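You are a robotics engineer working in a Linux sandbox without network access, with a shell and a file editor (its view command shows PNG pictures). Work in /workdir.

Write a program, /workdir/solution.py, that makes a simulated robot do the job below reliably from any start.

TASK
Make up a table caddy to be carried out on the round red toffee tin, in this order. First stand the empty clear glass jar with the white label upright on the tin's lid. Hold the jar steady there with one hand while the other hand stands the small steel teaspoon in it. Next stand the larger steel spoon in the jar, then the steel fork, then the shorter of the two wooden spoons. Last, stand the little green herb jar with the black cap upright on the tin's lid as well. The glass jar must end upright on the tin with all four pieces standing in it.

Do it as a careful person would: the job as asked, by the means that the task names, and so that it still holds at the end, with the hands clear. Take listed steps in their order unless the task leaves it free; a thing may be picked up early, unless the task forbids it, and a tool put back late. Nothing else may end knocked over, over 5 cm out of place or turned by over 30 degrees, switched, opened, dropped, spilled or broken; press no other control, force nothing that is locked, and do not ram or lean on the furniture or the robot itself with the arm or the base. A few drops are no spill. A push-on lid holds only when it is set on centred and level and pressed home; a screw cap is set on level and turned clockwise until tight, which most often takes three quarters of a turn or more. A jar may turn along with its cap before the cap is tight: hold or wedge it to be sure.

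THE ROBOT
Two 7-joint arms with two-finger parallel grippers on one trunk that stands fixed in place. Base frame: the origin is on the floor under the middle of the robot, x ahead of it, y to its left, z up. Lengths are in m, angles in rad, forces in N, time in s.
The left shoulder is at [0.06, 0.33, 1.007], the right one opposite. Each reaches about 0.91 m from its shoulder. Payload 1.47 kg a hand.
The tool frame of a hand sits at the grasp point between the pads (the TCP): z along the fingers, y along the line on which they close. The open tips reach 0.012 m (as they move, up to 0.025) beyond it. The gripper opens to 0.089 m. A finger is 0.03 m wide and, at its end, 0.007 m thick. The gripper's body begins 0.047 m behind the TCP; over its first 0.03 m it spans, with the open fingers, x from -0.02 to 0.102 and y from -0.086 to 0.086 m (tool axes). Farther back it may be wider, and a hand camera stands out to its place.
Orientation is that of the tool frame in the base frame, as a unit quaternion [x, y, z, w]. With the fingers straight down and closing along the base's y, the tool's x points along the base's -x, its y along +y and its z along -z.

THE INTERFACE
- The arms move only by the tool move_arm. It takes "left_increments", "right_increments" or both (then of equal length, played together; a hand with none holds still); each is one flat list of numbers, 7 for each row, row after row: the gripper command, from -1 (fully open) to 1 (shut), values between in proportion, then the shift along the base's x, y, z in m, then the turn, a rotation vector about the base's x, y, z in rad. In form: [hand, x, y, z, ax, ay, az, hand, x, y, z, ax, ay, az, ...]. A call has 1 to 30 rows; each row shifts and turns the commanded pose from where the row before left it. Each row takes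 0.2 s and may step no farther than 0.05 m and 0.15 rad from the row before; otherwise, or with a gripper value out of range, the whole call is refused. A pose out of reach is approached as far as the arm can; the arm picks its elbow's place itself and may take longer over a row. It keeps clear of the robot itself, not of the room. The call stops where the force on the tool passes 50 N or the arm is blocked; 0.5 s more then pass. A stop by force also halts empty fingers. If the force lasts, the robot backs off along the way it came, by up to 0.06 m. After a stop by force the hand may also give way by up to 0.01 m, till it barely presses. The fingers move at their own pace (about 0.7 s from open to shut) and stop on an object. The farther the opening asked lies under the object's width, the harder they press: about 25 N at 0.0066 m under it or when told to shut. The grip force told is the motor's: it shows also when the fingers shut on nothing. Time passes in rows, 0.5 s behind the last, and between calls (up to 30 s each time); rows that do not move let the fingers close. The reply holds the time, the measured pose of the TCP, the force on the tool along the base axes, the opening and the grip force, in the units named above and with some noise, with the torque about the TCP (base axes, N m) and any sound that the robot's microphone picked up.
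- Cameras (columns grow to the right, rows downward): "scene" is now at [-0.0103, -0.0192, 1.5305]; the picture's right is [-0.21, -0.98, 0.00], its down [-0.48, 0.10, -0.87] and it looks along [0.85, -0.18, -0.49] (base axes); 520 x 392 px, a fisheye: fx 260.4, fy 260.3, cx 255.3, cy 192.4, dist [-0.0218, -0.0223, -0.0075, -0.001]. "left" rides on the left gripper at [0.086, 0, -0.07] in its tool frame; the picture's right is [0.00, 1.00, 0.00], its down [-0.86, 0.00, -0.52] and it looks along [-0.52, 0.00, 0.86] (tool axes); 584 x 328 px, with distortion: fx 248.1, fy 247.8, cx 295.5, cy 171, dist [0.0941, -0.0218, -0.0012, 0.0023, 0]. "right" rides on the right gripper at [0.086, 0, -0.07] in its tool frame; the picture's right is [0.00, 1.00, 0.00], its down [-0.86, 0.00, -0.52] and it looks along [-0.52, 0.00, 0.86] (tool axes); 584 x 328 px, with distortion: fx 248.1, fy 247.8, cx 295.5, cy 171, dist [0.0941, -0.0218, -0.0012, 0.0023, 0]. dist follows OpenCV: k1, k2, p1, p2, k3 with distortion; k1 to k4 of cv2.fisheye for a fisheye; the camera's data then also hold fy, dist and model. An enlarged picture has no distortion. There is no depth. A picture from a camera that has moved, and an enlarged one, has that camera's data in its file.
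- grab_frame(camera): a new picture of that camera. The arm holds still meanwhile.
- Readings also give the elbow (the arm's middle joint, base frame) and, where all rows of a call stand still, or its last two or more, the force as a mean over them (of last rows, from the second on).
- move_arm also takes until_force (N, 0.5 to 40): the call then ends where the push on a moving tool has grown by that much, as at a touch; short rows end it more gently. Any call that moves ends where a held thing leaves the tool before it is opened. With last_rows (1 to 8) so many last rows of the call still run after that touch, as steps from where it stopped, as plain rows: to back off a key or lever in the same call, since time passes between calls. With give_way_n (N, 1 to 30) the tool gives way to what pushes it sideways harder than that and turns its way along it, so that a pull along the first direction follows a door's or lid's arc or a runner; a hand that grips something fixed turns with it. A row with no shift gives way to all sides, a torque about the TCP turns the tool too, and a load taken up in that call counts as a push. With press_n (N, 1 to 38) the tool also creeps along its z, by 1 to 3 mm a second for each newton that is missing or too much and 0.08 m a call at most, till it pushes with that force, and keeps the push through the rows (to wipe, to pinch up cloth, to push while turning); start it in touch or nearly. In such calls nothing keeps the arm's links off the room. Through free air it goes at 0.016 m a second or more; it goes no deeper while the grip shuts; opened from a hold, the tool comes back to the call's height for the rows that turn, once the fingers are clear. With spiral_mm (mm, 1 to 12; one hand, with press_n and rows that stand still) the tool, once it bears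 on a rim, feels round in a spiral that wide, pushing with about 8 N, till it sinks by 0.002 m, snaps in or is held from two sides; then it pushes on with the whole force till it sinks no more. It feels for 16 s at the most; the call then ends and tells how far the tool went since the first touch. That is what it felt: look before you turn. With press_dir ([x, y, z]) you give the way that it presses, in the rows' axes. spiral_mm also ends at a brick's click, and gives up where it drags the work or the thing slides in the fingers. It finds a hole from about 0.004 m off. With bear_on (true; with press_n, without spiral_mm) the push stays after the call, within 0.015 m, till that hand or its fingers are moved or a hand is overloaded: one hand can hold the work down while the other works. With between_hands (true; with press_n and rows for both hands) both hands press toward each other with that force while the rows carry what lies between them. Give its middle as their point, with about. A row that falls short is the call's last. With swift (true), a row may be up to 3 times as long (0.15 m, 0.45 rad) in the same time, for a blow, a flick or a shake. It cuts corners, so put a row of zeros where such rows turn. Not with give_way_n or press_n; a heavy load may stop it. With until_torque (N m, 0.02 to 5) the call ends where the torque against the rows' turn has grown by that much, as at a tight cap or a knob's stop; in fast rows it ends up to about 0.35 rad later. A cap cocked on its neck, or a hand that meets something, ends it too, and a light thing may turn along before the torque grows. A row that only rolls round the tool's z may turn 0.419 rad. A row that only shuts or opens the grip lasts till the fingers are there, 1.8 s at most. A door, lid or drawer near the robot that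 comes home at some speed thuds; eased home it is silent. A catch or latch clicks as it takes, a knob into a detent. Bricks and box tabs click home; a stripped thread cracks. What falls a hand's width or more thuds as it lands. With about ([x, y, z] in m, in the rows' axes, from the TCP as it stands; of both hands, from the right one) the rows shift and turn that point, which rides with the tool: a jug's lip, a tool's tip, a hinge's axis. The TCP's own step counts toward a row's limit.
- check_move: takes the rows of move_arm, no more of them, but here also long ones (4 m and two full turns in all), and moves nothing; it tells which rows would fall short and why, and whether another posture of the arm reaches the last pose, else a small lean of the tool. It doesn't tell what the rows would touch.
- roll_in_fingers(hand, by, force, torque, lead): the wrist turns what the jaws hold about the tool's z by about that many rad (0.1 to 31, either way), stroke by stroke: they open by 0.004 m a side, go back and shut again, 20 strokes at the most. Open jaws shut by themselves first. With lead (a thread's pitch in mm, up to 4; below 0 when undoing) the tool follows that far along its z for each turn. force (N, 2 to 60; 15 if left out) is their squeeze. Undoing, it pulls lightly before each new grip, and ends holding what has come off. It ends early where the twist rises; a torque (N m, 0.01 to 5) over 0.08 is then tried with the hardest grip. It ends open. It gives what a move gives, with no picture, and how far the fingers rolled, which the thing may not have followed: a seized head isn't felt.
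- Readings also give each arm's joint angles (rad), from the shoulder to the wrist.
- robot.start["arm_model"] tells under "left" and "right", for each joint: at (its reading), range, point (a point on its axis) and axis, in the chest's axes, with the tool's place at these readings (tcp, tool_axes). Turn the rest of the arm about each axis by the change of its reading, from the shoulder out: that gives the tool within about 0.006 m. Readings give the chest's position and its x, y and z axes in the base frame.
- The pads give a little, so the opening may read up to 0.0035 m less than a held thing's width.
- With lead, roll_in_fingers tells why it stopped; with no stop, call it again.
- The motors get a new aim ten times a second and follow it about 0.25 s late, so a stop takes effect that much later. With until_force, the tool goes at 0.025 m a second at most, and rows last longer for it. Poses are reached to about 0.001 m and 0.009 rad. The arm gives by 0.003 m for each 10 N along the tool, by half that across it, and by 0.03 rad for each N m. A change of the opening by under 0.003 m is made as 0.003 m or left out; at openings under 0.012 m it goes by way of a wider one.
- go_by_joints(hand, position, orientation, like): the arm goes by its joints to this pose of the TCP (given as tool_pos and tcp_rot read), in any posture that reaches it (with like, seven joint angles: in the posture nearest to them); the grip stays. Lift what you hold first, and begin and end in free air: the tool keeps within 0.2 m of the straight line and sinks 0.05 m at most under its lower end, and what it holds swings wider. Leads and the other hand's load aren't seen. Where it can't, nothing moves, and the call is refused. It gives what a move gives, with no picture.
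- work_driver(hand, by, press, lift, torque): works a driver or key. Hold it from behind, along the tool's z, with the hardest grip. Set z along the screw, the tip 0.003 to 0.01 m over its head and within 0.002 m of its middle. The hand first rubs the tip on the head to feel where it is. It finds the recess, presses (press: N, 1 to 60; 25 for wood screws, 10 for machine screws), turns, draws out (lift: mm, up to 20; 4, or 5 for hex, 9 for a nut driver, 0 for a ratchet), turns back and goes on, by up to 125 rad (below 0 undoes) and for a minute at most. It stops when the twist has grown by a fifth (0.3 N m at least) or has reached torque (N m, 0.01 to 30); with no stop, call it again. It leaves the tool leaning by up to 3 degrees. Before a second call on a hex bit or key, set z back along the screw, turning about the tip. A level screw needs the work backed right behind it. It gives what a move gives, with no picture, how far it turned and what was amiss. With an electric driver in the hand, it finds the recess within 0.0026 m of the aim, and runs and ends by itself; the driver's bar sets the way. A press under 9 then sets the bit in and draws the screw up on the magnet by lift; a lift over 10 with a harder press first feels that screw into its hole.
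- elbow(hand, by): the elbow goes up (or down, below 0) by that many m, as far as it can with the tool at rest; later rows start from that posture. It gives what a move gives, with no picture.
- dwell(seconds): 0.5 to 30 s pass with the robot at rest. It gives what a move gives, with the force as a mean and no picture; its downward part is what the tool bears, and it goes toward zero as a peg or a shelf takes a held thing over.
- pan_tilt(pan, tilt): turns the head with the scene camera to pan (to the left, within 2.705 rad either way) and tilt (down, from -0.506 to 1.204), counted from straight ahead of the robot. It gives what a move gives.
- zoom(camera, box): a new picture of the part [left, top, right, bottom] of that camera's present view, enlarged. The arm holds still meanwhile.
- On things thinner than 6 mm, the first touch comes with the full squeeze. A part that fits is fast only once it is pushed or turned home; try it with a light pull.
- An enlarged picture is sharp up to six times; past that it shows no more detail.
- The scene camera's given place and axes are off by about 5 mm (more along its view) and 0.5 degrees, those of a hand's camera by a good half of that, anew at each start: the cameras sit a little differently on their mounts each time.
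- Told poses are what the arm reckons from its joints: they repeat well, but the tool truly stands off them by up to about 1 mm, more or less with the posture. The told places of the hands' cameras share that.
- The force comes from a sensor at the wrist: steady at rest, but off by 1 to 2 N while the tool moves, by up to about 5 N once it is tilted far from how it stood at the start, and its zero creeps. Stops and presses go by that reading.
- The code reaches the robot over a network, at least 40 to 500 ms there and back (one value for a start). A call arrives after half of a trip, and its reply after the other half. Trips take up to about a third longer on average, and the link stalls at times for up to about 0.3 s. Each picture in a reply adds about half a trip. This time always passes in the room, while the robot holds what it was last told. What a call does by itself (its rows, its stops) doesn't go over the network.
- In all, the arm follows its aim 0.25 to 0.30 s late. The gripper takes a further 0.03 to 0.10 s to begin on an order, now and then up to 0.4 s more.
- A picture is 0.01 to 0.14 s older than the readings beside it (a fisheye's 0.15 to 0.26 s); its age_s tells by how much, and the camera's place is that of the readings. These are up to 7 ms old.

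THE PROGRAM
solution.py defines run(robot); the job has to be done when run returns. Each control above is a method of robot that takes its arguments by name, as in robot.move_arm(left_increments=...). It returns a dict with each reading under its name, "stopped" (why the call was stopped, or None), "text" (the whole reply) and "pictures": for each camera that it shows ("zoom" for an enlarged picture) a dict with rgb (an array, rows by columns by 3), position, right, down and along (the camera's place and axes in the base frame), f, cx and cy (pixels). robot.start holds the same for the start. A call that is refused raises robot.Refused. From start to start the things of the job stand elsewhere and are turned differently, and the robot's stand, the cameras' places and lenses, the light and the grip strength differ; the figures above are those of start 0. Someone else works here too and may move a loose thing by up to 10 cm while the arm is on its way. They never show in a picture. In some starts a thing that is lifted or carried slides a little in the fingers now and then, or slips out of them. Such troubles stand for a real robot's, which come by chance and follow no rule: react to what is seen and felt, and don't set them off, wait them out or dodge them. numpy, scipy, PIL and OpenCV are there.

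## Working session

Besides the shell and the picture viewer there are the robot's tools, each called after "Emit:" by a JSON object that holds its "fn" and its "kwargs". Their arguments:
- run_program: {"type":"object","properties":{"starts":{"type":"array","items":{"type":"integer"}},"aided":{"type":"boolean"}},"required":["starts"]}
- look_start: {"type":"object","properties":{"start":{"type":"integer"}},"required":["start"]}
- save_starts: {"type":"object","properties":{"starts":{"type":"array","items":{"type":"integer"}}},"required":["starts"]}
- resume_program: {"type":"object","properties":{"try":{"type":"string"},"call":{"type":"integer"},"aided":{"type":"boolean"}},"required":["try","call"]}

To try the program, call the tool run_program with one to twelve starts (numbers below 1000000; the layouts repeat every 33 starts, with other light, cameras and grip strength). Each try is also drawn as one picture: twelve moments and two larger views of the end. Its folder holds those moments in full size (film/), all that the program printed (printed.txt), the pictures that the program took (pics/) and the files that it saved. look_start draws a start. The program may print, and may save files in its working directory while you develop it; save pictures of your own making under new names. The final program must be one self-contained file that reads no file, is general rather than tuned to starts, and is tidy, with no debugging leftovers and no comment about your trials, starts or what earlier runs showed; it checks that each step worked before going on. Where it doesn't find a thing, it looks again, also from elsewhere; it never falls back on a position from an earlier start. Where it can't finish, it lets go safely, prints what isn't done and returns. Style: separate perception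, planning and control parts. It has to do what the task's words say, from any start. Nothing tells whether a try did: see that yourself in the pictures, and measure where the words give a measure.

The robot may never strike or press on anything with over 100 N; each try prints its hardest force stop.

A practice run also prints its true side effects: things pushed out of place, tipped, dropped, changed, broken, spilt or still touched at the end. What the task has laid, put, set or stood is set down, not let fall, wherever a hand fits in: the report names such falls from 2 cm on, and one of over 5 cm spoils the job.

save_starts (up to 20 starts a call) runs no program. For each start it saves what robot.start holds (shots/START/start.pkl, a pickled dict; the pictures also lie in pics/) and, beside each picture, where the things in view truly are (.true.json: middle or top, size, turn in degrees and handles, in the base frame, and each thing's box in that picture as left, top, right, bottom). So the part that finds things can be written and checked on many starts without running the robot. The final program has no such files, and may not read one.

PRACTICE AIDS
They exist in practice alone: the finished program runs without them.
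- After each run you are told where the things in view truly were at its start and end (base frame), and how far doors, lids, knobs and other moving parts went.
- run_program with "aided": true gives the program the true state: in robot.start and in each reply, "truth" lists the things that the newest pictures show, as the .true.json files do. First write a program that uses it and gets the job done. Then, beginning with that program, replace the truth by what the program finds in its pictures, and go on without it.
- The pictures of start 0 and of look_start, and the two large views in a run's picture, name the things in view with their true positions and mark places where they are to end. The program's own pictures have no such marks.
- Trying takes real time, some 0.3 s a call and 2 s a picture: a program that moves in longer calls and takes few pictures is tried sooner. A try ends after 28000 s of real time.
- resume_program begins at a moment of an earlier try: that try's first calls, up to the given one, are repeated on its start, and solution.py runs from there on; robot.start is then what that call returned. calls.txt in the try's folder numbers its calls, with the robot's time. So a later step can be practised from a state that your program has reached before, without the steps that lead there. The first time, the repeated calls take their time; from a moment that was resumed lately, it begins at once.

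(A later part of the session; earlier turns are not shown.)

```bash
cd /workdir; cat src/a_head.py src/c_plan.py
```

```text
"""Make up a table caddy on the toffee tin.

The glass jar is stood on the tin's lid, the teaspoon (while the other hand holds the jar), the
spoon, the fork and the short wooden spoon are stood in it, and the herb jar is stood beside it.

Parts: geometry, perception (pictures to things), planning (things to routes), control (routes to
robot calls) and the job itself. Lengths are in m, angles in rad, all in the base frame.
"""
from contextlib import suppress
from copy import copy
from dataclasses import dataclass, replace
from enum import Enum
from functools import lru_cache
from itertools import combinations, product
from typing import NamedTuple

import cv2
import numpy as np
from scipy.ndimage import maximum_filter
from scipy.spatial.transform import Rotation

# ======================================================================================
# The things and their measures
# ======================================================================================

WORKTOP = 0.91            # height of the worktop; every pick and set-down ends by touch
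CUPBOARD_FRONT, CUPBOARD_BOTTOM = 0.53, 1.45      # the wall cupboards keep within these


@dataclass(frozen=True, eq=False)
class Shape:
    """A vessel. Its cross-section is a superellipse: round at power 2, squarer above that."""
    name: str
    outline: tuple        # (height, half width) from the foot up
    power: float = 2.0

    @property
    def height(self):
        return self.outline[-1][0]

    @property
    def radius(self):
        return max(half for _, half in self.outline)

    @property
    def reach(self):
        """From its axis to a corner."""
        return self.radius * 2 ** (0.5 - 1 / self.power)

    def wall(self, heights, angles):
        """Points of its wall in its own frame."""
        heights, angles = np.broadcast_arrays(heights, angles)
        cos, sin = np.cos(angles), np.sin(angles)
        out = np.interp(heights, *zip(*self.outline)) / (abs(cos) ** self.power + abs(sin) ** self.power) ** (1 / self.power)
        return np.stack([out * cos, out * sin, heights], -1)

    @lru_cache(maxsize=None)
    def corners(self, sides):
        heights = np.array([height for height, _ in self.outline])[:, None]
        return self.wall(heights, np.arange(sides) * 2 * np.pi / sides).reshape(-1, 3)


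TIN = Shape("toffee tin", ((0.0, 0.093), (0.078, 0.095)))
GLASS = Shape("glass jar", ((0.0, 0.039), (0.005, 0.042), (0.088, 0.042), (0.097, 0.036), (0.114, 0.036)), 3.25)
HERB = Shape("herb jar", ((0.0, 0.0195), (0.068, 0.0195), (0.078, 0.017), (0.098, 0.017)))
SALT = Shape("salt canister", ((0.0, 0.033), (0.145, 0.034)))
LID = WORKTOP + TIN.height


@dataclass(frozen=True, eq=False)
class Kind:
    """A piece of cutlery. Its foot is the end that goes down into the jar."""
    name: str
    outline: tuple        # (distance from the foot, half width, height when it lies) along it
    neck: float           # distance from the foot at which head and handle meet
    grips: tuple          # distances from the foot at which it may be pinched, best first
    wooden: bool = False

    @property
    def length(self):
        return self.outline[-1][0]

    def profile(self, along):
        """Half width and height at these distances from the foot."""
        table = np.array(self.outline)
        return np.interp(along, table[:, 0], table[:, 1]), np.interp(along, table[:, 0], table[:, 2])


TEASPOON = Kind("teaspoon", (
    (0.0, 0.002, 0.012), (0.003, 0.006, 0.012), (0.011, 0.0115, 0.011), (0.023, 0.0145, 0.010),
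    (0.034, 0.013, 0.010), (0.042, 0.008, 0.010), (0.047, 0.003, 0.011), (0.090, 0.0038, 0.008),
    (0.130, 0.0047, 0.003), (0.137, 0.004, 0.002), (0.140, 0.001, 0.002)), 0.047, (0.116, 0.122, 0.108))
SPOON = Kind("spoon", (
    (0.0, 0.003, 0.016), (0.004, 0.009, 0.016), (0.015, 0.016, 0.015), (0.031, 0.0195, 0.013),
    (0.046, 0.017, 0.013), (0.057, 0.010, 0.013), (0.063, 0.003, 0.014), (0.120, 0.005, 0.010),
    (0.176, 0.006, 0.004), (0.185, 0.005, 0.003), (0.189, 0.001, 0.003)), 0.063, (0.136, 0.150, 0.165, 0.120))
FORK = Kind("fork", (
    (0.0, 0.0115, 0.020), (0.025, 0.012, 0.008), (0.052, 0.0125, 0.003), (0.062, 0.0115, 0.006),
    (0.074, 0.006, 0.011), (0.085, 0.003, 0.013), (0.135, 0.0047, 0.008), (0.183, 0.0056, 0.003),
    (0.191, 0.0046, 0.002), (0.195, 0.001, 0.002)), 0.085, (0.138, 0.152, 0.168, 0.122))
WOODEN_SPOON = Kind("short wooden spoon", (
    (0.0, 0.004, 0.0055), (0.003, 0.0056, 0.0055), (0.187, 0.005, 0.0065), (0.191, 0.011, 0.0065),
    (0.202, 0.0175, 0.0065), (0.216, 0.020, 0.0065), (0.231, 0.017, 0.0065), (0.242, 0.009, 0.0065),
    (0.246, 0.002, 0.0065)), 0.187, (0.160, 0.145, 0.130), wooden=True)
KINDS = (TEASPOON, SPOON, FORK, WOODEN_SPOON)

# ======================================================================================
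# Geometry
# ======================================================================================

UP = np.array([0.0, 0.0, 1.0])
deg = np.radians


def heading(azimuth):
    return np.array([np.cos(azimuth), np.sin(azimuth), 0.0])


def azimuth_of(vector):
    return float(np.arctan2(vector[1], vector[0]))


def nearest_angle(angle, to, period=2 * np.pi):
    return to + (angle - to + period / 2) % period - period / 2


def at_height(point, z):
    return np.array([point[0], point[1], z], float)


def apart(a, b):
    """Level distance between two points."""
    return float(np.hypot(a[0] - b[0], a[1] - b[1]))


def turn_between(first, second):
    return Rotation.from_matrix(second @ first.T).as_rotvec()


@dataclass(frozen=True, eq=False)
class Pose:
    """A hand whose fingers close level. They lean from straight down toward the azimuth, which is
    also the camera's side. The azimuth is not wrapped: it tells how the wrist is wound."""
    point: np.ndarray
    azimuth: float
    lean: float

    @property
    def axes(self):
        ahead, sin, cos = heading(self.azimuth), np.sin(self.lean), np.cos(self.lean)
        return np.column_stack([ahead * cos + UP * sin, [ahead[1], -ahead[0], 0.0], ahead * sin - UP * cos])

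    def moved(self, shift):
        return replace(self, point=self.point + shift)

    def at(self, z):
        return replace(self, point=at_height(self.point, z))

    def placing(self, local, target):
        """The same bearing, moved so that a point of the tool frame lies at the target."""
        return replace(self, point=target - self.axes @ local)

    def to_base(self, local):
        return self.point + local @ self.axes.T

    def to_tool(self, points):
        return (points - self.point) @ self.axes


@dataclass(frozen=True, eq=False)
class Vessel:
    """A vessel at its spot (the point of the surface under its middle). The yaw is the way that a
    face looks, or, if it has fallen over, the way that its top points."""
    shape: Shape
    spot: np.ndarray
    yaw: float = 0.0
    fallen: bool = False

    @property
    def what(self):
        return self.shape

    @property
    def axes(self):
        ahead, side = heading(self.yaw), heading(self.yaw + np.pi / 2)
        return np.column_stack([-UP, side, ahead] if self.fallen else [ahead, side, UP])

    @property
    def foot(self):
        if self.fallen:
            return self.spot + self.shape.radius * UP - self.shape.height / 2 * heading(self.yaw)
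        return self.spot

    def to_base(self, local):
        return self.foot + local @ self.axes.T

    def on_axis(self, height):
        return self.foot + np.multiply.outer(height, self.axes[:, 2])

    def hull(self, sides=8):
        return self.to_base(self.shape.corners(sides))

    @property
    def period(self):
        """The turn after which it looks the same again."""
        return 2 * np.pi if self.fallen else np.pi / 2 if self.shape.power > 2 else 0.0


@dataclass(frozen=True, eq=False)
class Piece:
    """A lying piece at its spot (the point of the surface under its middle). Its foot points to the yaw."""
    kind: Kind
    spot: np.ndarray
    yaw: float
    period, fallen = 2 * np.pi, True

    @property
    def what(self):
        return self.kind

    def to_base(self, local):
        return self.spot + local @ np.array([heading(self.yaw), heading(self.yaw + np.pi / 2), UP])

    def hull(self, sides=8):
        along = np.linspace(0.0, self.kind.length, sides)
        aside = np.outer(self.kind.profile(along)[0], heading(self.yaw + np.pi / 2))
        return np.concatenate([self.spine(along) + side * aside for side in (-1, 1)])

    def spine(self, along):
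        """Points of its middle line at these distances from the foot."""
        along = np.asarray(along, float)
        ahead = (self.kind.length / 2 - along)[..., None] * heading(self.yaw)
        return self.spot + ahead + self.kind.profile(along)[1][..., None] * UP


def shifted(thing, shift):
    return replace(thing, spot=thing.spot + shift)


def agree(first, second, within):
    """Whether two sightings of a vessel show it in the same place and stance."""
    return first.fallen == second.fallen and np.linalg.norm(first.spot - second.spot) < within


def stands_on(thing, tin):
    """Whether a vessel is upright and wholly on the tin's lid."""
    return (not thing.fallen and thing.spot[2] == LID
            and apart(thing.spot, tin.spot) + thing.shape.radius < TIN.radius + 0.003)


def post(spot, radius, height):
    """An obstacle: an upright cylinder as (x, y, radius, bottom, top)."""
    return spot[0], spot[1], radius, spot[2], spot[2] + height


def posts_of(thing):
    if isinstance(thing, Piece):
        along = np.linspace(0.004, thing.kind.length - 0.004, 24)
        return [post(at_height(point, thing.spot[2]), max(half, 0.005), height + 0.004)
                for point, half, height in zip(thing.spine(along), *thing.kind.profile(along))]
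    shape = thing.shape
    if thing.fallen:
        return [post(at_height(point, thing.spot[2]), shape.radius, 2 * shape.radius)
                for point in thing.on_axis(shape.height * np.array([0.2, 0.5, 0.8]))]
    return [post(thing.spot, shape.reach, shape.height)]


def room_round(points, posts):
    """The least distance from the points to the obstacles and the cupboards overhead."""
    points = np.reshape(points, (-1, 3))
    room = np.maximum(CUPBOARD_FRONT - points[:, 0], CUPBOARD_BOTTOM - points[:, 2]).min()
    if len(posts):
        x, y, radius, bottom, top = np.array(posts).T
        out = np.hypot(points[:, :1] - x, points[:, 1:2] - y) - radius
        over = np.maximum(points[:, 2:] - top, bottom - points[:, 2:])
        distance = np.hypot(np.maximum(out, 0), np.maximum(over, 0)) + np.minimum(np.maximum(out, over), 0)
        room = min(room, distance.min())
    return float(room)

# ======================================================================================
# Planning
# ======================================================================================

FULL_OPENING = 0.089
PINCH_OPENING = 0.030
ROW_STEP, ROW_TURN = 0.035, 0.125
LOOK_DOWN = 0.545         # the lean at which a hand's camera looks straight down
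CAMERA = np.array([0.086, 0.0, -0.07])
STAND_LEAN = deg(76)      # a pinched piece then hangs 14 degrees off the vertical
PALM = -0.046             # the hand's body begins here, along the tool's z
TRAVEL = WORKTOP + 0.205  # at this height the hand passes over all that stands on the worktop
SAFE_GAP = 0.012          # more room than this round the hand counts for nothing


def finger_reach(opening):
    """How far the finger tips stand beyond the TCP."""
    return float(np.interp(opening, [0.0, 0.035, 0.06, FULL_OPENING], [0.025, 0.025, 0.0215, 0.012]))


@lru_cache(maxsize=None)
def hand_points(opening):
    """Points on the outside of the hand and wrist, in the tool frame."""
    half, tip = opening / 2, finger_reach(opening)
    joint = np.array([half + 0.018, tip - 0.041])
    knuckle = np.array([np.interp(opening, [0.0, 0.023, FULL_OPENING], [0.056, 0.066, 0.088]),
                        np.interp(opening, [0.0, 0.023, FULL_OPENING], [-0.040, -0.045, -0.068])])
    points = []
    for side in (-1, 1):
        for x in (-0.015, 0.0, 0.015):
            points += [(x, side * (half + out), tip - back)
                       for out, back in ((0.0, 0.0), (0.007, 0.0), (0.012, 0.014), (0.012, 0.028), (0.018, 0.041))]
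        for x, share in product((-0.007, 0.007), (0.25, 0.5, 0.75, 1.0)):
            y, z = joint + share * (knuckle - joint)
            points.append((x, side * y, z))
        for z, depth in ((-0.047, 0.020), (-0.07, 0.025), (-0.095, 0.030), (-0.13, 0.037)):
            points += [(side * depth, y, z) for y in np.linspace(-0.052, 0.052, 5)]
        points += [(x, side * 0.015, z) for x, z in ((0.068, -0.064), (0.094, -0.048), (0.108, -0.072), (0.083, -0.090),
                                                     (0.06, -0.12), (-0.052, -0.09), (-0.052, -0.13))]
    for z, angle in product((-0.16, -0.2, -0.25, -0.29), np.arange(8) * np.pi / 4):
        points.append((0.046 * np.cos(angle), 0.046 * np.sin(angle), z))
    return np.array(points)


def steps_along(route, step=ROW_STEP, turn=ROW_TURN):
    """The poses, one for each row, that lead from the route's first pose through the others."""
    poses = []
    for a, b in zip(route, route[1:]):
        rows = max(np.linalg.norm(b.point - a.point) / step, np.hypot(b.azimuth - a.azimuth, b.lean - a.lean) / turn)
        count = int(np.ceil(rows))
        poses += [Pose(a.point + t * (b.point - a.point), a.azimuth + t * (b.azimuth - a.azimuth),
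                       a.lean + t * (b.lean - a.lean)) for t in np.arange(1, count + 1) / max(count, 1)]
    return poses or route[-1:]


def route_room(route, opening, posts, load=()):
    """The least room that the hand and its load (points of the tool frame) have along a route."""
    local = np.vstack([hand_points(opening), np.reshape(load, (-1, 3))])
    return room_round([pose.to_base(local) for pose in [route[0]] + steps_along(route, 0.02)], posts)


class Chain:
    """The arm's joints. The robot follows rows by the least joint motion, and so does this."""

    def __init__(self, start, side):
        model = start["arm_model"][side]
        origin, frame = np.array(start["chest position"]), np.array(start["chest axes"]).T
        self.zero, self.limits = np.array(model["at"]), np.array(model["range"])
        self.pivots = np.array(model["point"]) @ frame.T + origin
        self.axes = np.array(model["axis"]) @ frame.T
        self.axes /= np.linalg.norm(self.axes, axis=1, keepdims=True)
        self.tcp = frame @ model["tcp"] + origin
        self.tool = Rotation.from_matrix(frame @ np.array(model["tool_axes"]).T).as_matrix()

    def forward(self, joints):
        """The TCP, the tool's axes and the Jacobian."""
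        turned, shift, pivots, axes = np.eye(3), np.zeros(3), [], []
        turns = Rotation.from_rotvec(self.axes * (joints - self.zero)[:, None]).as_matrix()
        for pivot, axis, turn in zip(self.pivots, self.axes, turns):
            pivots.append(turned @ pivot + shift)
            axes.append(turned @ axis)
            shift = shift + turned @ (pivot - turn @ pivot)
            turned = turned @ turn
        tcp, axes = turned @ self.tcp + shift, np.array(axes)
        return tcp, turned @ self.tool, np.vstack([np.cross(axes, tcp - np.array(pivots)).T, axes.T])

    def solve(self, joints, pose, rounds=12):
        """The nearest joint angles that reach the pose, or None."""
        joints, wanted = np.array(joints, float), pose.axes
        for _ in range(rounds):
            tcp, axes, jacobian = self.forward(joints)
            error = np.r_[pose.point - tcp, turn_between(axes, wanted)]
            if np.linalg.norm(error) < 5e-4:
                return joints
            for _ in range(2):
                change = jacobian.T @ np.linalg.solve(jacobian @ jacobian.T + 1e-5 * np.eye(6), error)
                at_stop = np.where(change > 0, joints >= self.limits[:, 1], joints <= self.limits[:, 0])
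                if not at_stop.any():
                    break
                jacobian = jacobian * ~at_stop
            joints = np.clip(joints + change * min(1.0, 0.4 / np.abs(change).max()), *self.limits.T)
        return None

    def follow(self, joints, route):
        """The joint angles at the route's end, or None if it leads out of reach or spins a joint."""
        for pose in steps_along(route):
            before, joints = joints, self.solve(joints, pose)
            if joints is None or (np.abs(joints - before) > [1.0, 1.0, 1.0, 0.45, 0.45, 0.45, 0.45]).any():
                return None
        return joints


@dataclass(frozen=True, eq=False)
class Plan:
    """The way to a grip (high over it, hovering, the grip itself) and the way on with the load."""
    reach: list
    carry: list
    merit: float = 0.0
    pinch: "Pinch" = None


def first_followable(arm, plans):
    """The best of the plans that the arm can follow from where it is."""
    for plan in sorted(plans, key=lambda plan: -plan.merit):
        if arm.chain.follow(arm.joints, [arm.pose] + plan.reach + plan.carry) is not None:
            return plan
    return None


def windings(azimuth):
    azimuth = nearest_angle(azimuth, 0.0)
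    return [a for a in (azimuth, azimuth - 2 * np.pi, azimuth + 2 * np.pi) if abs(a) < deg(197)]


def camera_over(point, height, azimuth=0.0):
    """The pose from which the hand's camera looks straight down on a point."""
    return Pose(np.zeros(3), azimuth, LOOK_DOWN).placing(CAMERA, point + height * UP)


def plan_look(arm, spot, height, posts):
    """The way to where the hand's camera looks down on a spot from that height, or higher if need be."""
    plans, azimuth = [], nearest_angle(0.0, arm.pose.azimuth)
    for rise in np.arange(0.0, 0.13, 0.02):
        pose = camera_over(at_height(spot, height + rise), 0.0, azimuth)
        for way in ([pose], [arm.pose.at(max(pose.point[2], arm.pose.point[2])), pose]):
            room = route_room([arm.pose, *way], FULL_OPENING, posts)
            if room > 0.004:
                plans.append(Plan(way, [], min(room, 0.02) - 0.1 * rise - 0.001 * len(way)))
    return first_followable(arm, plans)


def contents_posts(glass, kinds):
    """The room that pieces may take up above the jar's mouth, whichever way they lean."""
    longest = max((kind.length for kind in kinds), default=0.0)
    return [post(glass.on_axis(0.88 * along - 0.02), 0.47 * along - 0.022, 0.025)
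            for along in np.arange(longest, 0.14, -0.025)]


def glass_seat(tin):
    """The glass jar stands a little to the left and back, which leaves room for the herb jar."""
    return at_height(tin.spot + 0.028 * heading(deg(65)), LID)


def herb_seat(tin, glass, sign):
    """Across the lid from the glass jar, on the side of the arm that brings it if there is room."""
    seats = [at_height(tin.spot + out * heading(angle), LID) for out in (0.057, 0.066) for angle in deg(np.arange(0, 360, 5))]
    return max(seats, key=lambda seat: min(apart(seat, glass.spot), 0.08) - 0.5 * apart(seat, tin.spot)
               + 0.02 * (seat - tin.spot) @ heading(sign * deg(115)))


def roomiest_way(start, end, opening, posts, load):
    """A way between two poses, straight or round one corner, and the room that it has."""
    line = end.point - start.point
    aside = np.cross(UP, line) / max(np.linalg.norm(line), 1e-6)
    best = [start, end], min(route_room([start, end], opening, posts, load), SAFE_GAP)
    for swerve, share in product((-0.04, 0.04, -0.08, 0.08), (0.3, 0.6)):
        if best[1] < SAFE_GAP:
            way = [start, replace(start, point=start.point + share * line + swerve * aside), end]
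            room = min(route_room(way, opening, posts, load), SAFE_GAP)
            best = (way, room) if room > best[1] + 0.002 else best
    return best


def jar_opening(shape):
    return min(2 * shape.radius + 0.028, FULL_OPENING)


def jar_grips(jar):
    """Grips across the jar's body, with the way down to each. An upright jar is taken from the
    side, as low as the palm allows. A fallen one is taken from above, the camera toward its top."""
    shape, grips = jar.shape, []
    if jar.fallen:
        for azimuth, lean, share in product(windings(jar.yaw), deg([-20, -10, 0, 10]), (0.45, 0.55, 0.65, 0.72)):
            depth = max(shape.radius, finger_reach(2 * shape.radius) + 0.008)
            grips.append(Pose(at_height(jar.on_axis(share * shape.height), jar.spot[2] + depth + 0.006), azimuth, lean))
    else:
        step = np.pi / 2 if shape.power > 2 else np.pi / 9
        azimuths = [a for a in nearest_angle(jar.yaw, 0.0, step) + step * np.arange(-6, 7) if abs(a) < deg(125)]
        for azimuth, lean in product(azimuths, deg([72, 62, 50, 36])):
            options = [Pose(jar.on_axis(height) - 0.007 * heading(azimuth), azimuth, lean)
                       for height in np.arange(0.47, 0.85, 0.03) * shape.height]
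            grips += [grip for grip in options if grip.to_tool(jar.hull())[:, 2].min() > PALM][:1]
    top = jar.hull()[:, 2].max()
    return [[grip.at(max(top + 0.03, LID + 0.03)), grip] for grip in grips]


def over_seat(grip, jar, seat, azimuth):
    """The pose in which the gripped jar hangs upright, a little over the seat."""
    bearing = Pose(np.zeros(3), azimuth, grip.lean + (np.pi / 2 if jar.fallen else 0.0))
    return bearing.placing(grip.to_tool(jar.foot), seat + 0.022 * UP)


def plan_jar(arm, jar, seat, bearings, posts):
    """Grip a jar and carry it to over its seat, where the hand is to have one of the bearings."""
    shape, opening, rated = jar.shape, jar_opening(jar.shape), []
    for reach in jar_grips(jar):
        grip = reach[-1]
        room = route_room(reach, opening, posts)
        # What stands at the back of the worktop is not known, so the hand should hardly reach past the jar there.
        overhang = grip.to_base(hand_points(opening))[:, 0].max() - max(jar.hull()[:, 0].max(), seat[0] + 0.12)
        security = 0.0 if jar.fallen else 0.25 * (jar.spot[2] + 0.47 * shape.height - grip.point[2])
        poise = -0.02 * max(grip.lean + deg(10), 0.0) if jar.fallen else 0.004 * grip.lean
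        swing = min(abs(grip.azimuth - bearing) for bearing in bearings)
        if room > -0.002:
            rated.append((min(room, SAFE_GAP) - 0.3 * max(overhang, 0.0) + security + poise - 0.003 * swing, reach))
    for _, (hover, grip) in sorted(rated, key=lambda entry: -entry[0]):
        plans, load = [], grip.to_tool(jar.hull())
        lifted = grip.moved((max(seat[2] - jar.spot[2], 0.0) + (0.045 if jar.fallen else 0.022)) * UP)
        for bearing in bearings:
            over = over_seat(grip, jar, seat, bearing)
            near = over.moved(-0.03 * heading(bearing))
            way, room = roomiest_way(lifted, near, 2 * shape.radius, posts, load)
            if room > 0.002:
                plans.append(Plan([hover.at(max(hover.point[2], TRAVEL)), hover, grip], [*way, over],
                                  room - 0.004 * abs(bearing - grip.azimuth)))
        plan = first_followable(arm, plans)
        if plan:
            return plan
    return None


def plan_steadying(arm, glass):
    """Come in level from the arm's own side and take the jar low, so that its mouth stays free."""
    plans = []
    azimuth = nearest_angle(glass.yaw, -arm.sign * deg(75), np.pi / 2)
    for lean in deg([85, 80]):
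        grip = Pose(glass.spot + 0.047 * UP - 0.006 * heading(azimuth), azimuth, lean)
        back = grip.moved(-0.07 * heading(azimuth))
        plans.append(Plan([back.moved(0.08 * UP - 0.06 * heading(azimuth)), back, grip], [], lean))
    return first_followable(arm, plans)


@dataclass(frozen=True)
class Pinch:
    """How the finger tips meet a lying piece: where along it, how far the hand leans (which lifts
    its camera over a neighbour) and how far it is turned off the piece's line."""
    along: float
    lean: float = 0.0
    turn: float = 0.0

    def pose(self, piece, near=None):
        """The hand's pose with the finger tips on the surface, wound like the azimuth given."""
        azimuth = piece.yaw + np.pi + self.turn
        bearing = Pose(np.zeros(3), azimuth if near is None else nearest_angle(azimuth, near), self.lean)
        tip = np.array([0.0, 0.0, finger_reach(0.0)])
        return bearing.placing(tip, at_height(piece.spine(self.along), piece.spot[2] + 0.015 * abs(np.sin(self.lean))))

    def reach(self, piece, near=None):
        grip = self.pose(piece, near)
        return [grip.at(max(grip.point[2] + 0.085, LID + 0.035)), grip]

    def held_spine(self, piece):
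        """The piece's middle line in the tool frame, foot first."""
        return self.pose(piece).to_tool(piece.spine(np.linspace(0.0, piece.kind.length, 9)))


def hanging(spine, azimuth, foot):
    """The pose in which a piece (its spine given in the tool frame) hangs with its foot there."""
    upward = spine[-1] - spine[0]
    lean = np.clip(STAND_LEAN + np.arctan2(upward[2] - 0.01, upward[0]), deg(-15), deg(81))
    return Pose(np.zeros(3), azimuth, lean).placing(spine[0], foot)


def showing_poses(glass, azimuth, spine):
    """Two poses, beside the jar and over it, that show the piece to the head from two sides."""
    over, side = glass.spot + (GLASS.height + 0.042) * UP, np.sign(azimuth)
    return [hanging(spine, azimuth + side * deg(42), over - 0.11 * heading(side * deg(80))), hanging(spine, azimuth, over)]


def entry_poses(glass, azimuth, spine, aside=0.0):
    """The way down into the jar. The foot goes down on the hand's side, so that the piece comes
    to lean away from the hand, clear of the next one."""
    axis = glass.spot + aside * heading(azimuth + np.pi / 2)
    return [hanging(spine, azimuth, axis - back * heading(azimuth) + height * UP)
            for back, height in ((0.004, GLASS.height + 0.022), (0.013, 0.06), (0.019, 0.0), (0.019, -0.025))]


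def plan_piece(arm, piece, glass, posts, least_room, tried):
    """Pinch the handle from above, the camera on the side away from the foot, and turn the hand
    nearly level, so that the piece hangs foot down beside the jar. Pinches that were tried come last."""
    pinches = []
    for (rank, along), lean in product(enumerate(piece.kind.grips), (0.0, 0.15, 0.3)):
        pinch = Pinch(along, lean)
        room = route_room(pinch.reach(piece), PINCH_OPENING, posts)
        if room >= least_room:
            pinches.append((min(room, SAFE_GAP) - 0.003 * rank - 0.02 * lean - 0.002 * tried.count(pinch), pinch))
    for _, pinch in sorted(pinches, key=lambda entry: -entry[0]):
        plans, spine = [], pinch.held_spine(piece)
        for azimuth, swing, early in product(windings(pinch.pose(piece).azimuth), deg([62, 72]), (0.0, 0.6, 1.0)):
            hover, grip = pinch.reach(piece, azimuth)
            high, (beside, over) = grip.at(TRAVEL), showing_poses(glass, -arm.sign * swing, spine)
            turned = Pose(at_height(high.point + min(early, 0.7) * (beside.point - high.point), high.point[2] + 0.02 * early),
                          azimuth + early * (beside.azimuth - azimuth), high.lean)
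            carry = [high, turned, beside, over]
            room = min(route_room(carry[:-1], 0.01, posts, spine), route_room([arm.pose, high], PINCH_OPENING, posts))
            merit = min(room, SAFE_GAP) - 0.01 * swing - 0.003 * early - 0.0005 * abs(azimuth - beside.azimuth)
            plans.append(Plan([high, hover, grip], carry, merit, pinch))
        plan = first_followable(arm, plans)
        if plan:
            return plan
    return None


def plan_slide(arm, piece, posts, is_free):
    """Where there is no room for a pinch: press a finger tip on the piece and slide it into the open."""
    kind = piece.kind
    spine = piece.spine(np.linspace(0.0, kind.length, 8))
    hands = [Pinch(kind.grips[0], lean).pose(piece).to_base(hand_points(PINCH_OPENING)) for lean in (0.0, 0.15)]
    shifts = []
    for distance, direction in product(np.arange(0.02, 0.17, 0.015), np.arange(24) * np.pi / 12):
        shift = distance * heading(piece.yaw + direction)
        swept = np.concatenate([spine + share * shift for share in np.linspace(0.0, 1.0, 9)[1:]])
        room = max(room_round(hand + shift, posts) for hand in hands)
        if room > 0.008 and is_free(swept) and room_round(swept, posts) > min(0.012, room_round(spine, posts) - 0.001):
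            shifts.append((min(room, 0.025) - 0.12 * distance - 0.004 * abs(np.sin(direction)), shift))
    plans = []
    for merit, shift in sorted(shifts, key=lambda entry: -entry[0])[:4]:
        for share, turn in product((0.45, 0.55, 0.35), np.arange(8) * np.pi / 4):
            touch = Pinch(share * kind.length, turn=turn)
            for azimuth in windings(touch.pose(piece).azimuth):
                hover, press = touch.reach(piece, azimuth)
                press = press.moved(0.008 * UP)
                reach, carry = [hover.at(TRAVEL), hover, press], [press.moved(shift), hover.moved(shift)]
                room = route_room(reach + carry, 0.0, posts)
                if room > 0.002:
                    plans.append(Plan(reach, carry, merit + min(room, SAFE_GAP) - 0.02 * abs(share - 0.45)
                                      - 0.001 * abs(azimuth) - 0.003 * abs(np.sin(2 * turn)), touch))
    return first_followable(arm, plans)


def plan_return(arm):
    """The way from free air to the rest pose: outward first, and round the wrist's dead centre."""
    pose, rest = arm.pose, arm.rest
    out = replace(pose, point=rest.point + [0.07, -arm.sign * 0.08, 0.03])
    halfway = replace(pose, point=(pose.point + out.point) / 2)
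    ways = [[halfway, rest], [halfway, replace(out, lean=rest.lean), rest]]
    return next((way for way in ways if arm.chain.follow(arm.joints, [pose, *way]) is not None), [out])
```

```bash
cd /workdir; cat src/b_see.py
```

```text
# ======================================================================================
# Perception: pictures and their layers
# ======================================================================================


def smooth(image, sigma):
    return cv2.GaussianBlur(image, (0, 0), sigma)


def ramp(values, low, high):
    return np.clip((values - low) / (high - low), 0.0, 1.0)


class View:
    """An enlarged, and so undistorted, picture with its camera."""

    def __init__(self, picture):
        self.place = np.array(picture["position"], float)
        self.axes = Rotation.from_matrix([picture["right"], picture["down"], picture["along"]]).as_matrix()
        self.focal, self.centre = picture["f"], np.array([picture["cx"], picture["cy"]], np.float32)
        self.scale = self.focal / (self.place[2] - WORKTOP)       # about so many pixels to a metre
        self.rgb = np.ascontiguousarray(picture["rgb"], np.uint8)
        self.colour = np.log(smooth(self.rgb.astype(np.float32), 0.7) + 8)
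        pixels = self.colour[::4, ::4].reshape(-1, 3)
        lit = pixels[pixels.mean(1) > np.median(pixels.mean(1))]
        self.white = np.median(lit[np.ptp(lit, axis=1) <= np.median(np.ptp(lit, axis=1))], axis=0)
        self.colour -= self.white
        self.box = self.earlier = None      # of a view from the head: its part of the whole, and one to compare with
        self.visible = np.ones(self.rgb.shape[:2], np.float32)
        self.drawings, self.layers = {}, {}

    def to_camera(self, points):
        return ((points - self.place) @ self.axes.T).astype(np.float32)

    def project(self, points):
        seen = self.to_camera(points)
        return seen[..., :2] * (self.focal / np.maximum(seen[..., 2:], 0.01)) + self.centre

    def shows(self, point, margin=0.0):
        half = np.array(self.visible.shape[::-1]) / 2
        return bool(np.all(np.abs(self.project(point) - half) < half + margin * self.scale))

    def without(self, *hulls):
        """The same view, with what lies within the outline of each set of points left out of account."""
        view = copy(self)
        view.visible, view.layers = self.visible.copy(), {}
        for hull in hulls:
            if self.to_camera(hull)[:, 2].min() > 0.01:
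                outline = cv2.convexHull(np.round(self.project(hull)).astype(np.int32))
                cv2.fillConvexPoly(view.visible, outline, 0.0)
                cv2.polylines(view.visible, [outline], True, 0.0, 5)
        return view

    def drawn(self, draw):
        """What a function draws from the picture."""
        if draw not in self.drawings:
            self.drawings[draw] = draw(self)
        return self.drawings[draw]

    def layer(self, draw, blur):
        """The same where it is visible, blurred by a length, with the visibility as a last channel."""
        if (draw, blur) not in self.layers:
            layer = np.dstack([self.drawn(draw), np.ones_like(self.visible)]).astype(np.float32)
            self.layers[draw, blur] = smooth(layer * self.visible[..., None], max(blur * self.scale, 0.3))
        return self.layers[draw, blur]


def structure(view):
    """The direction of edges as a doubled angle, in which a step up counts like a step down, and their strength."""
    across, down = (cv2.Scharr(view.colour, -1, *order) / 32 for order in ((1, 0), (0, 1)))
    parts = down ** 2 - across ** 2, -2 * across * down, down ** 2 + across ** 2
    return smooth(np.dstack([part.mean(2) for part in parts]), 0.8)


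def edges(view, least=0.06):
    tensor = view.drawn(structure)
    return tensor[..., :2] / (tensor[..., 2:] + least ** 2)


def faint_edges(view):
    return edges(view, 0.025)


def busy(view):
    strength = view.drawn(structure)[..., 2]
    return strength / (strength + 0.1 ** 2)


def red(view):
    r, g, b = cv2.split(view.colour)
    return ramp(r - np.maximum(g, b), 0.1, 1.0) * ramp(g - b, 0.6, 0.3)


def green(view):
    r, g, b = cv2.split(view.colour)
    return ramp(g - b, 0.15, 0.45) * ramp(g - r, -0.2, -0.05)


def tan(view):
    r, g, b = cv2.split(view.colour)
    return ramp(r - b, 0.15, 0.45) * ramp(r - g, 0.6, 0.45) * ramp(r - g, 0.02, 0.1)


def coloured(view):
    return ramp(np.ptp(view.colour, axis=2), 0.15, 0.45)


def dark(view):
    return ramp(view.colour.max(2), -0.4, -0.9)


def tinted(view):
    """Glass gives what lies behind it a slight cast of green."""
    tint = smooth(view.colour @ np.float32([-0.35, 1.0, -0.65]), 1.5)
    return ramp(tint, -0.03, 0.07) * (1 - view.drawn(coloured))


def surface(view):
    """The picture without the things that are narrower than two fingers."""
    window = min(int(0.03 * view.scale), 60) * 2 + 1
    return np.log(cv2.medianBlur(view.rgb, window).astype(np.float32) + 8) - view.white


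def odd(view):
    """How far a pixel's colour is from that of the surface round it."""
    change = view.colour - view.drawn(surface)
    return ramp(np.abs(change).max(2) + np.ptp(change, axis=2), 0.12, 0.6)


def off_worktop(view):
    """The worktop is light and grey, unlike the hob and what stands at the back."""
    base = view.drawn(surface)
    return np.maximum(ramp(np.ptp(base, axis=2), 0.15, 0.35), ramp(base.mean(2), -0.7, -1.0))


def changed(view):
    """Where the picture differs from the earlier one by more than grain and soft shadows."""
    now, then = (np.log(smooth(each.rgb.astype(np.float32), 1.0) + 25) for each in (view, view.earlier))
    change = now - then
    change -= np.median(change[::4, ::4], axis=(0, 1))
    return ramp(np.abs(change).max(2), 0.06, 0.2)


def cluttered(view):
    """Where the head sees something other than worktop, and has done so from the start."""
    if view.earlier is None:
        return np.zeros_like(view.visible)
    return view.drawn(off_worktop) * ramp(smooth(view.drawn(changed), 0.004 * view.scale), 0.25, 0.1)


# ======================================================================================
# Perception: how the things look
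# ======================================================================================


def resampled(line, count, measure=None):
    """Points at even steps along a line, by its own length or by that of its picture."""
    run = np.r_[0.0, np.cumsum(np.linalg.norm(np.diff(line if measure is None else measure, axis=0), axis=1))]
    return np.column_stack([np.interp(np.linspace(0.0, run[-1], count), run, part) for part in line.T])


def segments(*lines):
    """The steps of lines, each as its two ends."""
    return np.concatenate([np.stack([line[:-1], line[1:]], 1) for line in lines])


@lru_cache(maxsize=None)
def cutlery_parts(kind, count):
    def lines(spans, points, share=1.0, margin=0.0):
        along = np.array([np.linspace(*span, count // points) for span in spans])
        half, height = kind.profile(along)
        return segments(*(line for side in (-1, 1) for line in
                          np.stack([kind.length / 2 - along, side * (share * half + margin), height], -1)))

    end = kind.length
    head, handle = ([(0.0, kind.neck)], [(kind.neck, end)])[::-1 if kind.wooden else 1]
    return {"handle": lines(handle, 4, 0.4), "handle edge": lines(handle, 4), "by the handle": lines(handle, 5, 1, 0.007),
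            "head": lines(head, 5, 0.6), "head edge": lines(head, 4), "by the head": lines(head, 5, 1, 0.006),
            "ends": lines([(0.002, 0.016), (end - 0.016, end - 0.002)], 10, 0.6),
            "beyond": lines([(-0.02, -0.005), (end + 0.005, end + 0.02)], 10),
            "body": lines([(0.0, end)], 4, 0.4), "round": lines([(0.0, end)], 4, 1, 0.016)}


@lru_cache(maxsize=None)
def vessel_parts(shape, count):
    def ring(height, share):
        return segments(shape.wall(height, np.linspace(0.0, 2 * np.pi, count)) * [share, share, 1.0])

    return {"rim": ring(shape.height, 0.99), "band": ring(shape.height, 0.9), "band edge": ring(shape.height, 0.79),
            "top": ring(shape.height, 0.66), "foot": ring(0.003, 0.95)}


def parts_of(view, thing, count):
    """The lines, on and round a thing, along which it is looked for, with about so many steps round it."""
    if isinstance(thing, Piece):
        return {name: thing.to_base(part) for name, part in cutlery_parts(thing.kind, count).items()}
    wall = thing.hull(48)
    pixels = view.project(wall)
    corners = cv2.convexHull(pixels, returnPoints=False)[:, 0]
    corners = np.r_[corners, corners[0]]
    outline = resampled(wall[corners], count, pixels[corners])
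    outward = np.cross(np.gradient(outline, axis=0), outline - view.place)
    outward /= np.maximum(np.linalg.norm(outward, axis=1, keepdims=True), 1e-12)
    axis = thing.on_axis(np.linspace(0.05, 0.6, 5) * thing.shape.height)
    beside = np.cross(thing.axes[:, 2], axis[2] - view.place)
    beside *= thing.shape.radius / max(np.linalg.norm(beside), 1e-9)
    return {**{name: thing.to_base(part) for name, part in vessel_parts(thing.shape, count).items()},
            **{name: segments(outline + out * outward)
               for name, out in (("inside", -0.007), ("outline", 0.0), ("just outside", 0.003), ("outside", 0.008))},
            "body": segments(*(axis + share * beside for share in (-0.75, -0.25, 0.25, 0.75)))}


# A cue is a part, a layer, a weight, and the layer's level there that speaks neither for nor against the thing.
SPOON_CUES = (("handle edge", faint_edges, 8, 0.49), ("handle", faint_edges, 3, 0.48),
              ("head edge", faint_edges, 6, 0.44), ("head", faint_edges, -7, 0.3), ("head", busy, 14, 0.54),
              ("ends", busy, 10, 0.47), ("ends", odd, 4, 0.55), ("beyond", busy, -11, 0.2),
              ("round", edges, -8, 0.04), ("round", busy, -9, 0.13))
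CUES = {
    TIN: (("band", red, 12, 0.5), ("top", red, -6, 0.3), ("band edge", edges, 4, 0.3), ("outline", edges, 4, 0.3)),
    GLASS: (("outline", faint_edges, 12, 0.4), ("just outside", faint_edges, -8, 0.1), ("rim", faint_edges, 7, 0.3),
            ("foot", faint_edges, 3, 0.1), ("inside", tinted, 4, 0.5), ("outside", tinted, -4, 0.4)),
    HERB: (("body", green, 8, 0.3), ("outside", green, -10, 0.1), ("top", dark, 4, 0.7), ("top", green, -4, 0.1),
           ("outline", edges, 8, 0.3), ("just outside", edges, -4, 0.1), ("rim", edges, 3, 0.2)),
    SALT: (("body", tan, 8, 0.5), ("outside", tan, -8, 0.2), ("top", tan, -6, 0.2), ("outline", edges, 10, 0.3),
           ("rim", edges, 6, 0.4)),
    TEASPOON: SPOON_CUES,
    SPOON: SPOON_CUES,
    FORK: (("handle edge", faint_edges, 3, 0.54), ("handle", faint_edges, 5, 0.55), ("handle", coloured, 6, 0.16),
           ("head edge", faint_edges, 8, 0.58), ("head", faint_edges, 4, 0.5), ("ends", faint_edges, 9, 0.47),
           ("ends", busy, 3, 0.45), ("ends", odd, 3, 0.46), ("beyond", busy, -4, 0.22), ("round", edges, -5, 0.04),
           ("round", busy, -5, 0.11)),
    WOODEN_SPOON: (("handle edge", edges, 4, 0.3), ("head edge", edges, 4, 0.3), ("head", tan, 6, 0.5),
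                   ("handle", tan, 6, 0.5), ("by the handle", tan, -6, 0.2), ("by the head", tan, -6, 0.2))}
LYING_CUES = (("body", cluttered, -25, 0.0),)

# ======================================================================================
# Perception: finding the things
# ======================================================================================


def sampled(view, layer, points):
    """A layer's values at rows of points."""
    pixels = view.project(points)
    return cv2.remap(view.layer(layer, 0.001), pixels[..., 0], pixels[..., 1], cv2.INTER_LINEAR)[..., 0]


def means_along(view, steps, layer, shifts, blur):
    """A layer's mean along the steps of a line (for edges: of those that run its way), and how much
    of the line is visible, for each shift of it."""
    ends, moves = view.to_camera(steps), (shifts @ view.axes.T).astype(np.float32)
    points = ends.mean(1)
    zoom = np.float32(view.focal) / np.maximum(points[:, 2] + moves[:, 2:], 0.01)
    columns, rows = ((points[:, i] + moves[:, i:i + 1]) * zoom + view.centre[i] for i in (0, 1))
    samples = cv2.remap(view.layer(layer, blur), columns, rows, cv2.INTER_LINEAR)
    factors = np.zeros((*samples.shape[1:], 2), np.float32)
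    factors[:, 0, 0] = factors[:, -1, 1] = 1.0
    if samples.shape[2] == 3:
        run = np.diff(ends[..., :2] / np.maximum(ends[..., 2:], 0.01), axis=1)[:, 0]
        angle = 2 * np.arctan2(run[:, 1], run[:, 0])
        factors[:, 0, 0], factors[:, 1, 0] = np.cos(angle), np.sin(angle)
    return (samples.reshape(len(shifts), -1) @ factors.reshape(-1, 2)).T / len(steps)


def ratings(view, things, shifts, blur, count):
    """How much the picture speaks for each thing at each shift of it. What is hidden counts for nothing."""
    table = np.zeros((len(things), len(shifts)))
    for row, thing in zip(table, things):
        parts = parts_of(view, thing, count)
        for part, layer, weight, level in CUES[thing.what] + (LYING_CUES if thing.fallen else ()):
            mean, visible = means_along(view, parts[part], layer, shifts, blur)
            row += weight * (mean - level * visible)
    return table


@lru_cache(maxsize=None)
def level_grid(reach, step):
    offsets = np.arange(-round(reach / step), round(reach / step) + 1) * step
    return np.array([(x, y, 0.0) for x in offsets for y in offsets])


class Fit(NamedTuple):
    rating: float
    thing: object


def best_of(fits):
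    return max(fits, key=lambda fit: fit.rating, default=Fit(-np.inf, None))


def best_in(table, things, shifts):
    which, shift = np.unravel_index(table.argmax(), table.shape)
    return Fit(float(table[which, shift]), shifted(things[which], shifts[shift]))


def refined(view, thing, reach=0.008, turning=True):
    """The best fit near a thing's place and yaw."""
    turns = np.linspace(-1.0, 1.0, 7) if thing.period and turning else np.zeros(1)
    swing = 0.1 if isinstance(thing, Piece) else 0.25
    for step, blur, share in ((0.002, 0.0012, 1.0), (0.001, 0.0006, 0.4), (0.0004, 0.0006, 0.15)):
        turned, shifts = [replace(thing, yaw=thing.yaw + turn) for turn in swing * share * turns], level_grid(reach, step)
        fit = best_in(ratings(view, turned, shifts, blur, 120), turned, shifts)
        thing, reach = fit.thing, 2 * step
    return fit


def confirmed(views, thing):
    """A thing's rating summed over the views, each of which may be off by a little, at its place in the best one."""
    fits = [refined(view, thing) for view in views if view.shows(thing.spot, 0.05)]
    return Fit(sum(fit.rating for fit in fits), best_of(fits).thing or thing)


def sightings(views, examples, anchors, count=4):
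    """The best fits of the examples, turned any way, in the squares round the anchors."""
    shifts, rough = level_grid(0.06, 0.006), []
    for example, anchor in product(examples, anchors):
        step = 0.13 if isinstance(example, Piece) else 0.26
        things = [replace(example, spot=anchor, yaw=yaw) for yaw in np.arange(0.0, max(example.period - step / 2, 0.01), step)]
        tables = [ratings(view, things, shifts, 0.002, 30) for view in views if view.shows(anchor, 0.03)]
        if tables:
            side = round(len(shifts) ** 0.5)
            lenient = [maximum_filter(table.reshape(-1, side, side), (1, 3, 3)).reshape(table.shape) for table in tables]
            rough.append(best_in(0.7 * sum(lenient) + 0.3 * sum(tables), things, shifts))
    return [confirmed(views, fit.thing) for fit in sorted(rough, key=lambda fit: -fit.rating)[:count]]


def squares(xs, ys):
    return [np.array([x, y, WORKTOP]) for x in xs for y in ys]


FRONT = squares((0.38, 0.5, 0.62), np.arange(-0.36, 0.4, 0.12))
ANYWHERE = squares((0.38, 0.5, 0.62, 0.74), np.arange(-0.48, 0.5, 0.12))
LEAST_RATING = {TIN: 4.0, SALT: 4.2, HERB: 5.5, GLASS: 3.0, **dict.fromkeys(KINDS, 4.5)}


def inner_points(thing):
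    if isinstance(thing, Piece):
        return thing.spine(np.linspace(0.05, 0.95, 30) * thing.kind.length)
    return thing.on_axis(np.linspace(0.1, 0.9, 5) * thing.shape.height)


def clashes(thing, others):
    """Whether a thing would have to be where another one is."""
    return any(np.mean([room_round(point, posts) < 0.002 for point in inner_points(thing)]) > 0.15
               for posts in map(posts_of, others))


def hulls(things):
    """The outlines of the things; a lying piece in short lengths, since it is not convex."""
    return [part for thing in things for part in
            (thing.hull(24).reshape(2, 6, 4, 3).swapaxes(0, 1).reshape(6, 8, 3) if isinstance(thing, Piece) else [thing.hull(24)])]


def search(views, example, anchors, others):
    """The best fit of a thing apart from the others, of which those that stand lower hide nothing."""
    others = [thing for thing in others if thing.spot[2] >= anchors[0][2]]
    fits = sightings([view.without(*hulls(others)) for view in views], [example], anchors)
    return best_of(fit for fit in fits if not clashes(fit.thing, others))


def on_lid(others):
    """The square of the tin's lid, if the tin is among these things."""
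    return [[at_height(thing.spot, LID)] for thing in others if thing.what is TIN]


def find_vessel(views, shape, others, fallen=False):
    """A vessel on the worktop or the lid, or None. It is taken to be upright unless it may have fallen."""
    places = [(False, FRONT if shape is HERB else ANYWHERE)] + [(True, ANYWHERE)] * fallen
    if shape in (GLASS, HERB):
        places += [(lying, lid) for lying, _ in places for lid in on_lid(others)]
    fit = best_of(search(views, Vessel(shape, np.zeros(3), 0.0, lying), anchors, others) for lying, anchors in places)
    return fit.thing if fit.rating >= LEAST_RATING[shape] else None


def find_pieces(views, kinds, others, anywhere=False):
    """The clearest piece is taken first and left out of the pictures, so that no piece passes for two."""
    def look_for(kind):
        return best_of(search(views, Piece(kind, np.zeros(3), 0.0), anchors, [*others, *found.values()])
                       for anchors in ([ANYWHERE, *on_lid(others)] if anywhere else [FRONT]))

    found = {}
    fits = {kind: look_for(kind) for kind in kinds}
    while fits:
        kind = max(fits, key=lambda kind: fits[kind].rating)
        rating, piece = fits.pop(kind)
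        if rating < LEAST_RATING[kind]:
            break
        if clashes(piece, found.values()):
            fits[kind] = look_for(kind)
        else:
            found[kind] = piece
    return found


def has_moved(view, thing):
    """Whether a vessel, however much of it is hidden, fits clearly better somewhere near than where it was."""
    nearby = best_of(sightings([view], [thing], [thing.spot + corner for corner in level_grid(0.06, 0.06)[::2]]))
    return not agree(nearby.thing, thing, 0.008) and nearby.rating > refined(view, thing, 0.004).rating + 0.5


# ======================================================================================
# Perception: a piece in the fingers or in the jar
# ======================================================================================


def change_ratings(view, kind, spines):
    """How well what has changed in the picture matches a piece, for each of some middle lines (foot first)."""
    def level(points):
        return sampled(view, changed, points).mean(1)

    shares = np.linspace(0.03, 0.97, 24)
    knots = np.linspace(0.0, 1.0, spines.shape[1])
    line = np.array([np.interp(shares, knots, row) for row in np.eye(len(knots))]).T @ spines
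    upward = (spines[:, -1:] - spines[:, :1]) / kind.length
    aside = np.cross(upward, line - view.place)
    aside *= (kind.profile(shares * kind.length)[0][:, None] + 0.007) / np.linalg.norm(aside, axis=2, keepdims=True)
    end = upward * np.array([0.003, 0.006, 0.009, 0.012])[:, None]
    return (level(line) - (level(line + aside) + level(line - aside)) / 2
            + 0.3 * (level(spines[:, :1] + end) - level(spines[:, :1] - end)))


def fit_held(view, poses, kind, spine):
    """A piece's middle line in the tool frame, from a picture's change between two poses of the hand.
    It may have slid along itself, and swung about the pinch in the jaws' plane and across it."""
    pinch = np.array([np.interp(0.0, spine[:, 0], part) for part in spine.T])
    upward = (spine[-1] - spine[0]) / kind.length
    best = np.zeros(3)
    for reach, counts in (((0.036, 1.5, 0.36), (13, 61, 15)), ((0.006, 0.06, 0.06), (9, 9, 9))):
        tries = best + np.array(list(product(*(np.linspace(-far, far, count) for far, count in zip(reach, counts)))))
        turns = Rotation.from_euler("zy", tries[:, :0:-1]).as_matrix()
        spines = pinch + (spine - pinch + tries[:, :1, None] * upward) @ turns.swapaxes(1, 2)
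        table = np.mean([change_ratings(view, kind, pose.to_base(spines)) for pose in poses], axis=0)
        choice = np.argmax(table - np.abs(tries) @ [1.0, 0.05, 0.1])
        best = tries[choice]
    return Fit(float(table[choice]), spines[choice])


def newly_in_jar(view, kind, glass):
    """How much the picture's change looks like a piece that leans from the jar's floor out of its mouth."""
    offsets = level_grid(0.03, 0.006)
    offsets = offsets[np.linalg.norm(offsets, axis=1) < 0.034]
    feet, mouths = (np.array(ends) for ends in zip(*product(glass.on_axis(0.005) + offsets, glass.on_axis(GLASS.height) + offsets)))
    upward = (mouths - feet) / np.linalg.norm(mouths - feet, axis=1, keepdims=True)
    return float(change_ratings(view, kind, np.stack([feet, feet + kind.length * upward], 1)).max())
```

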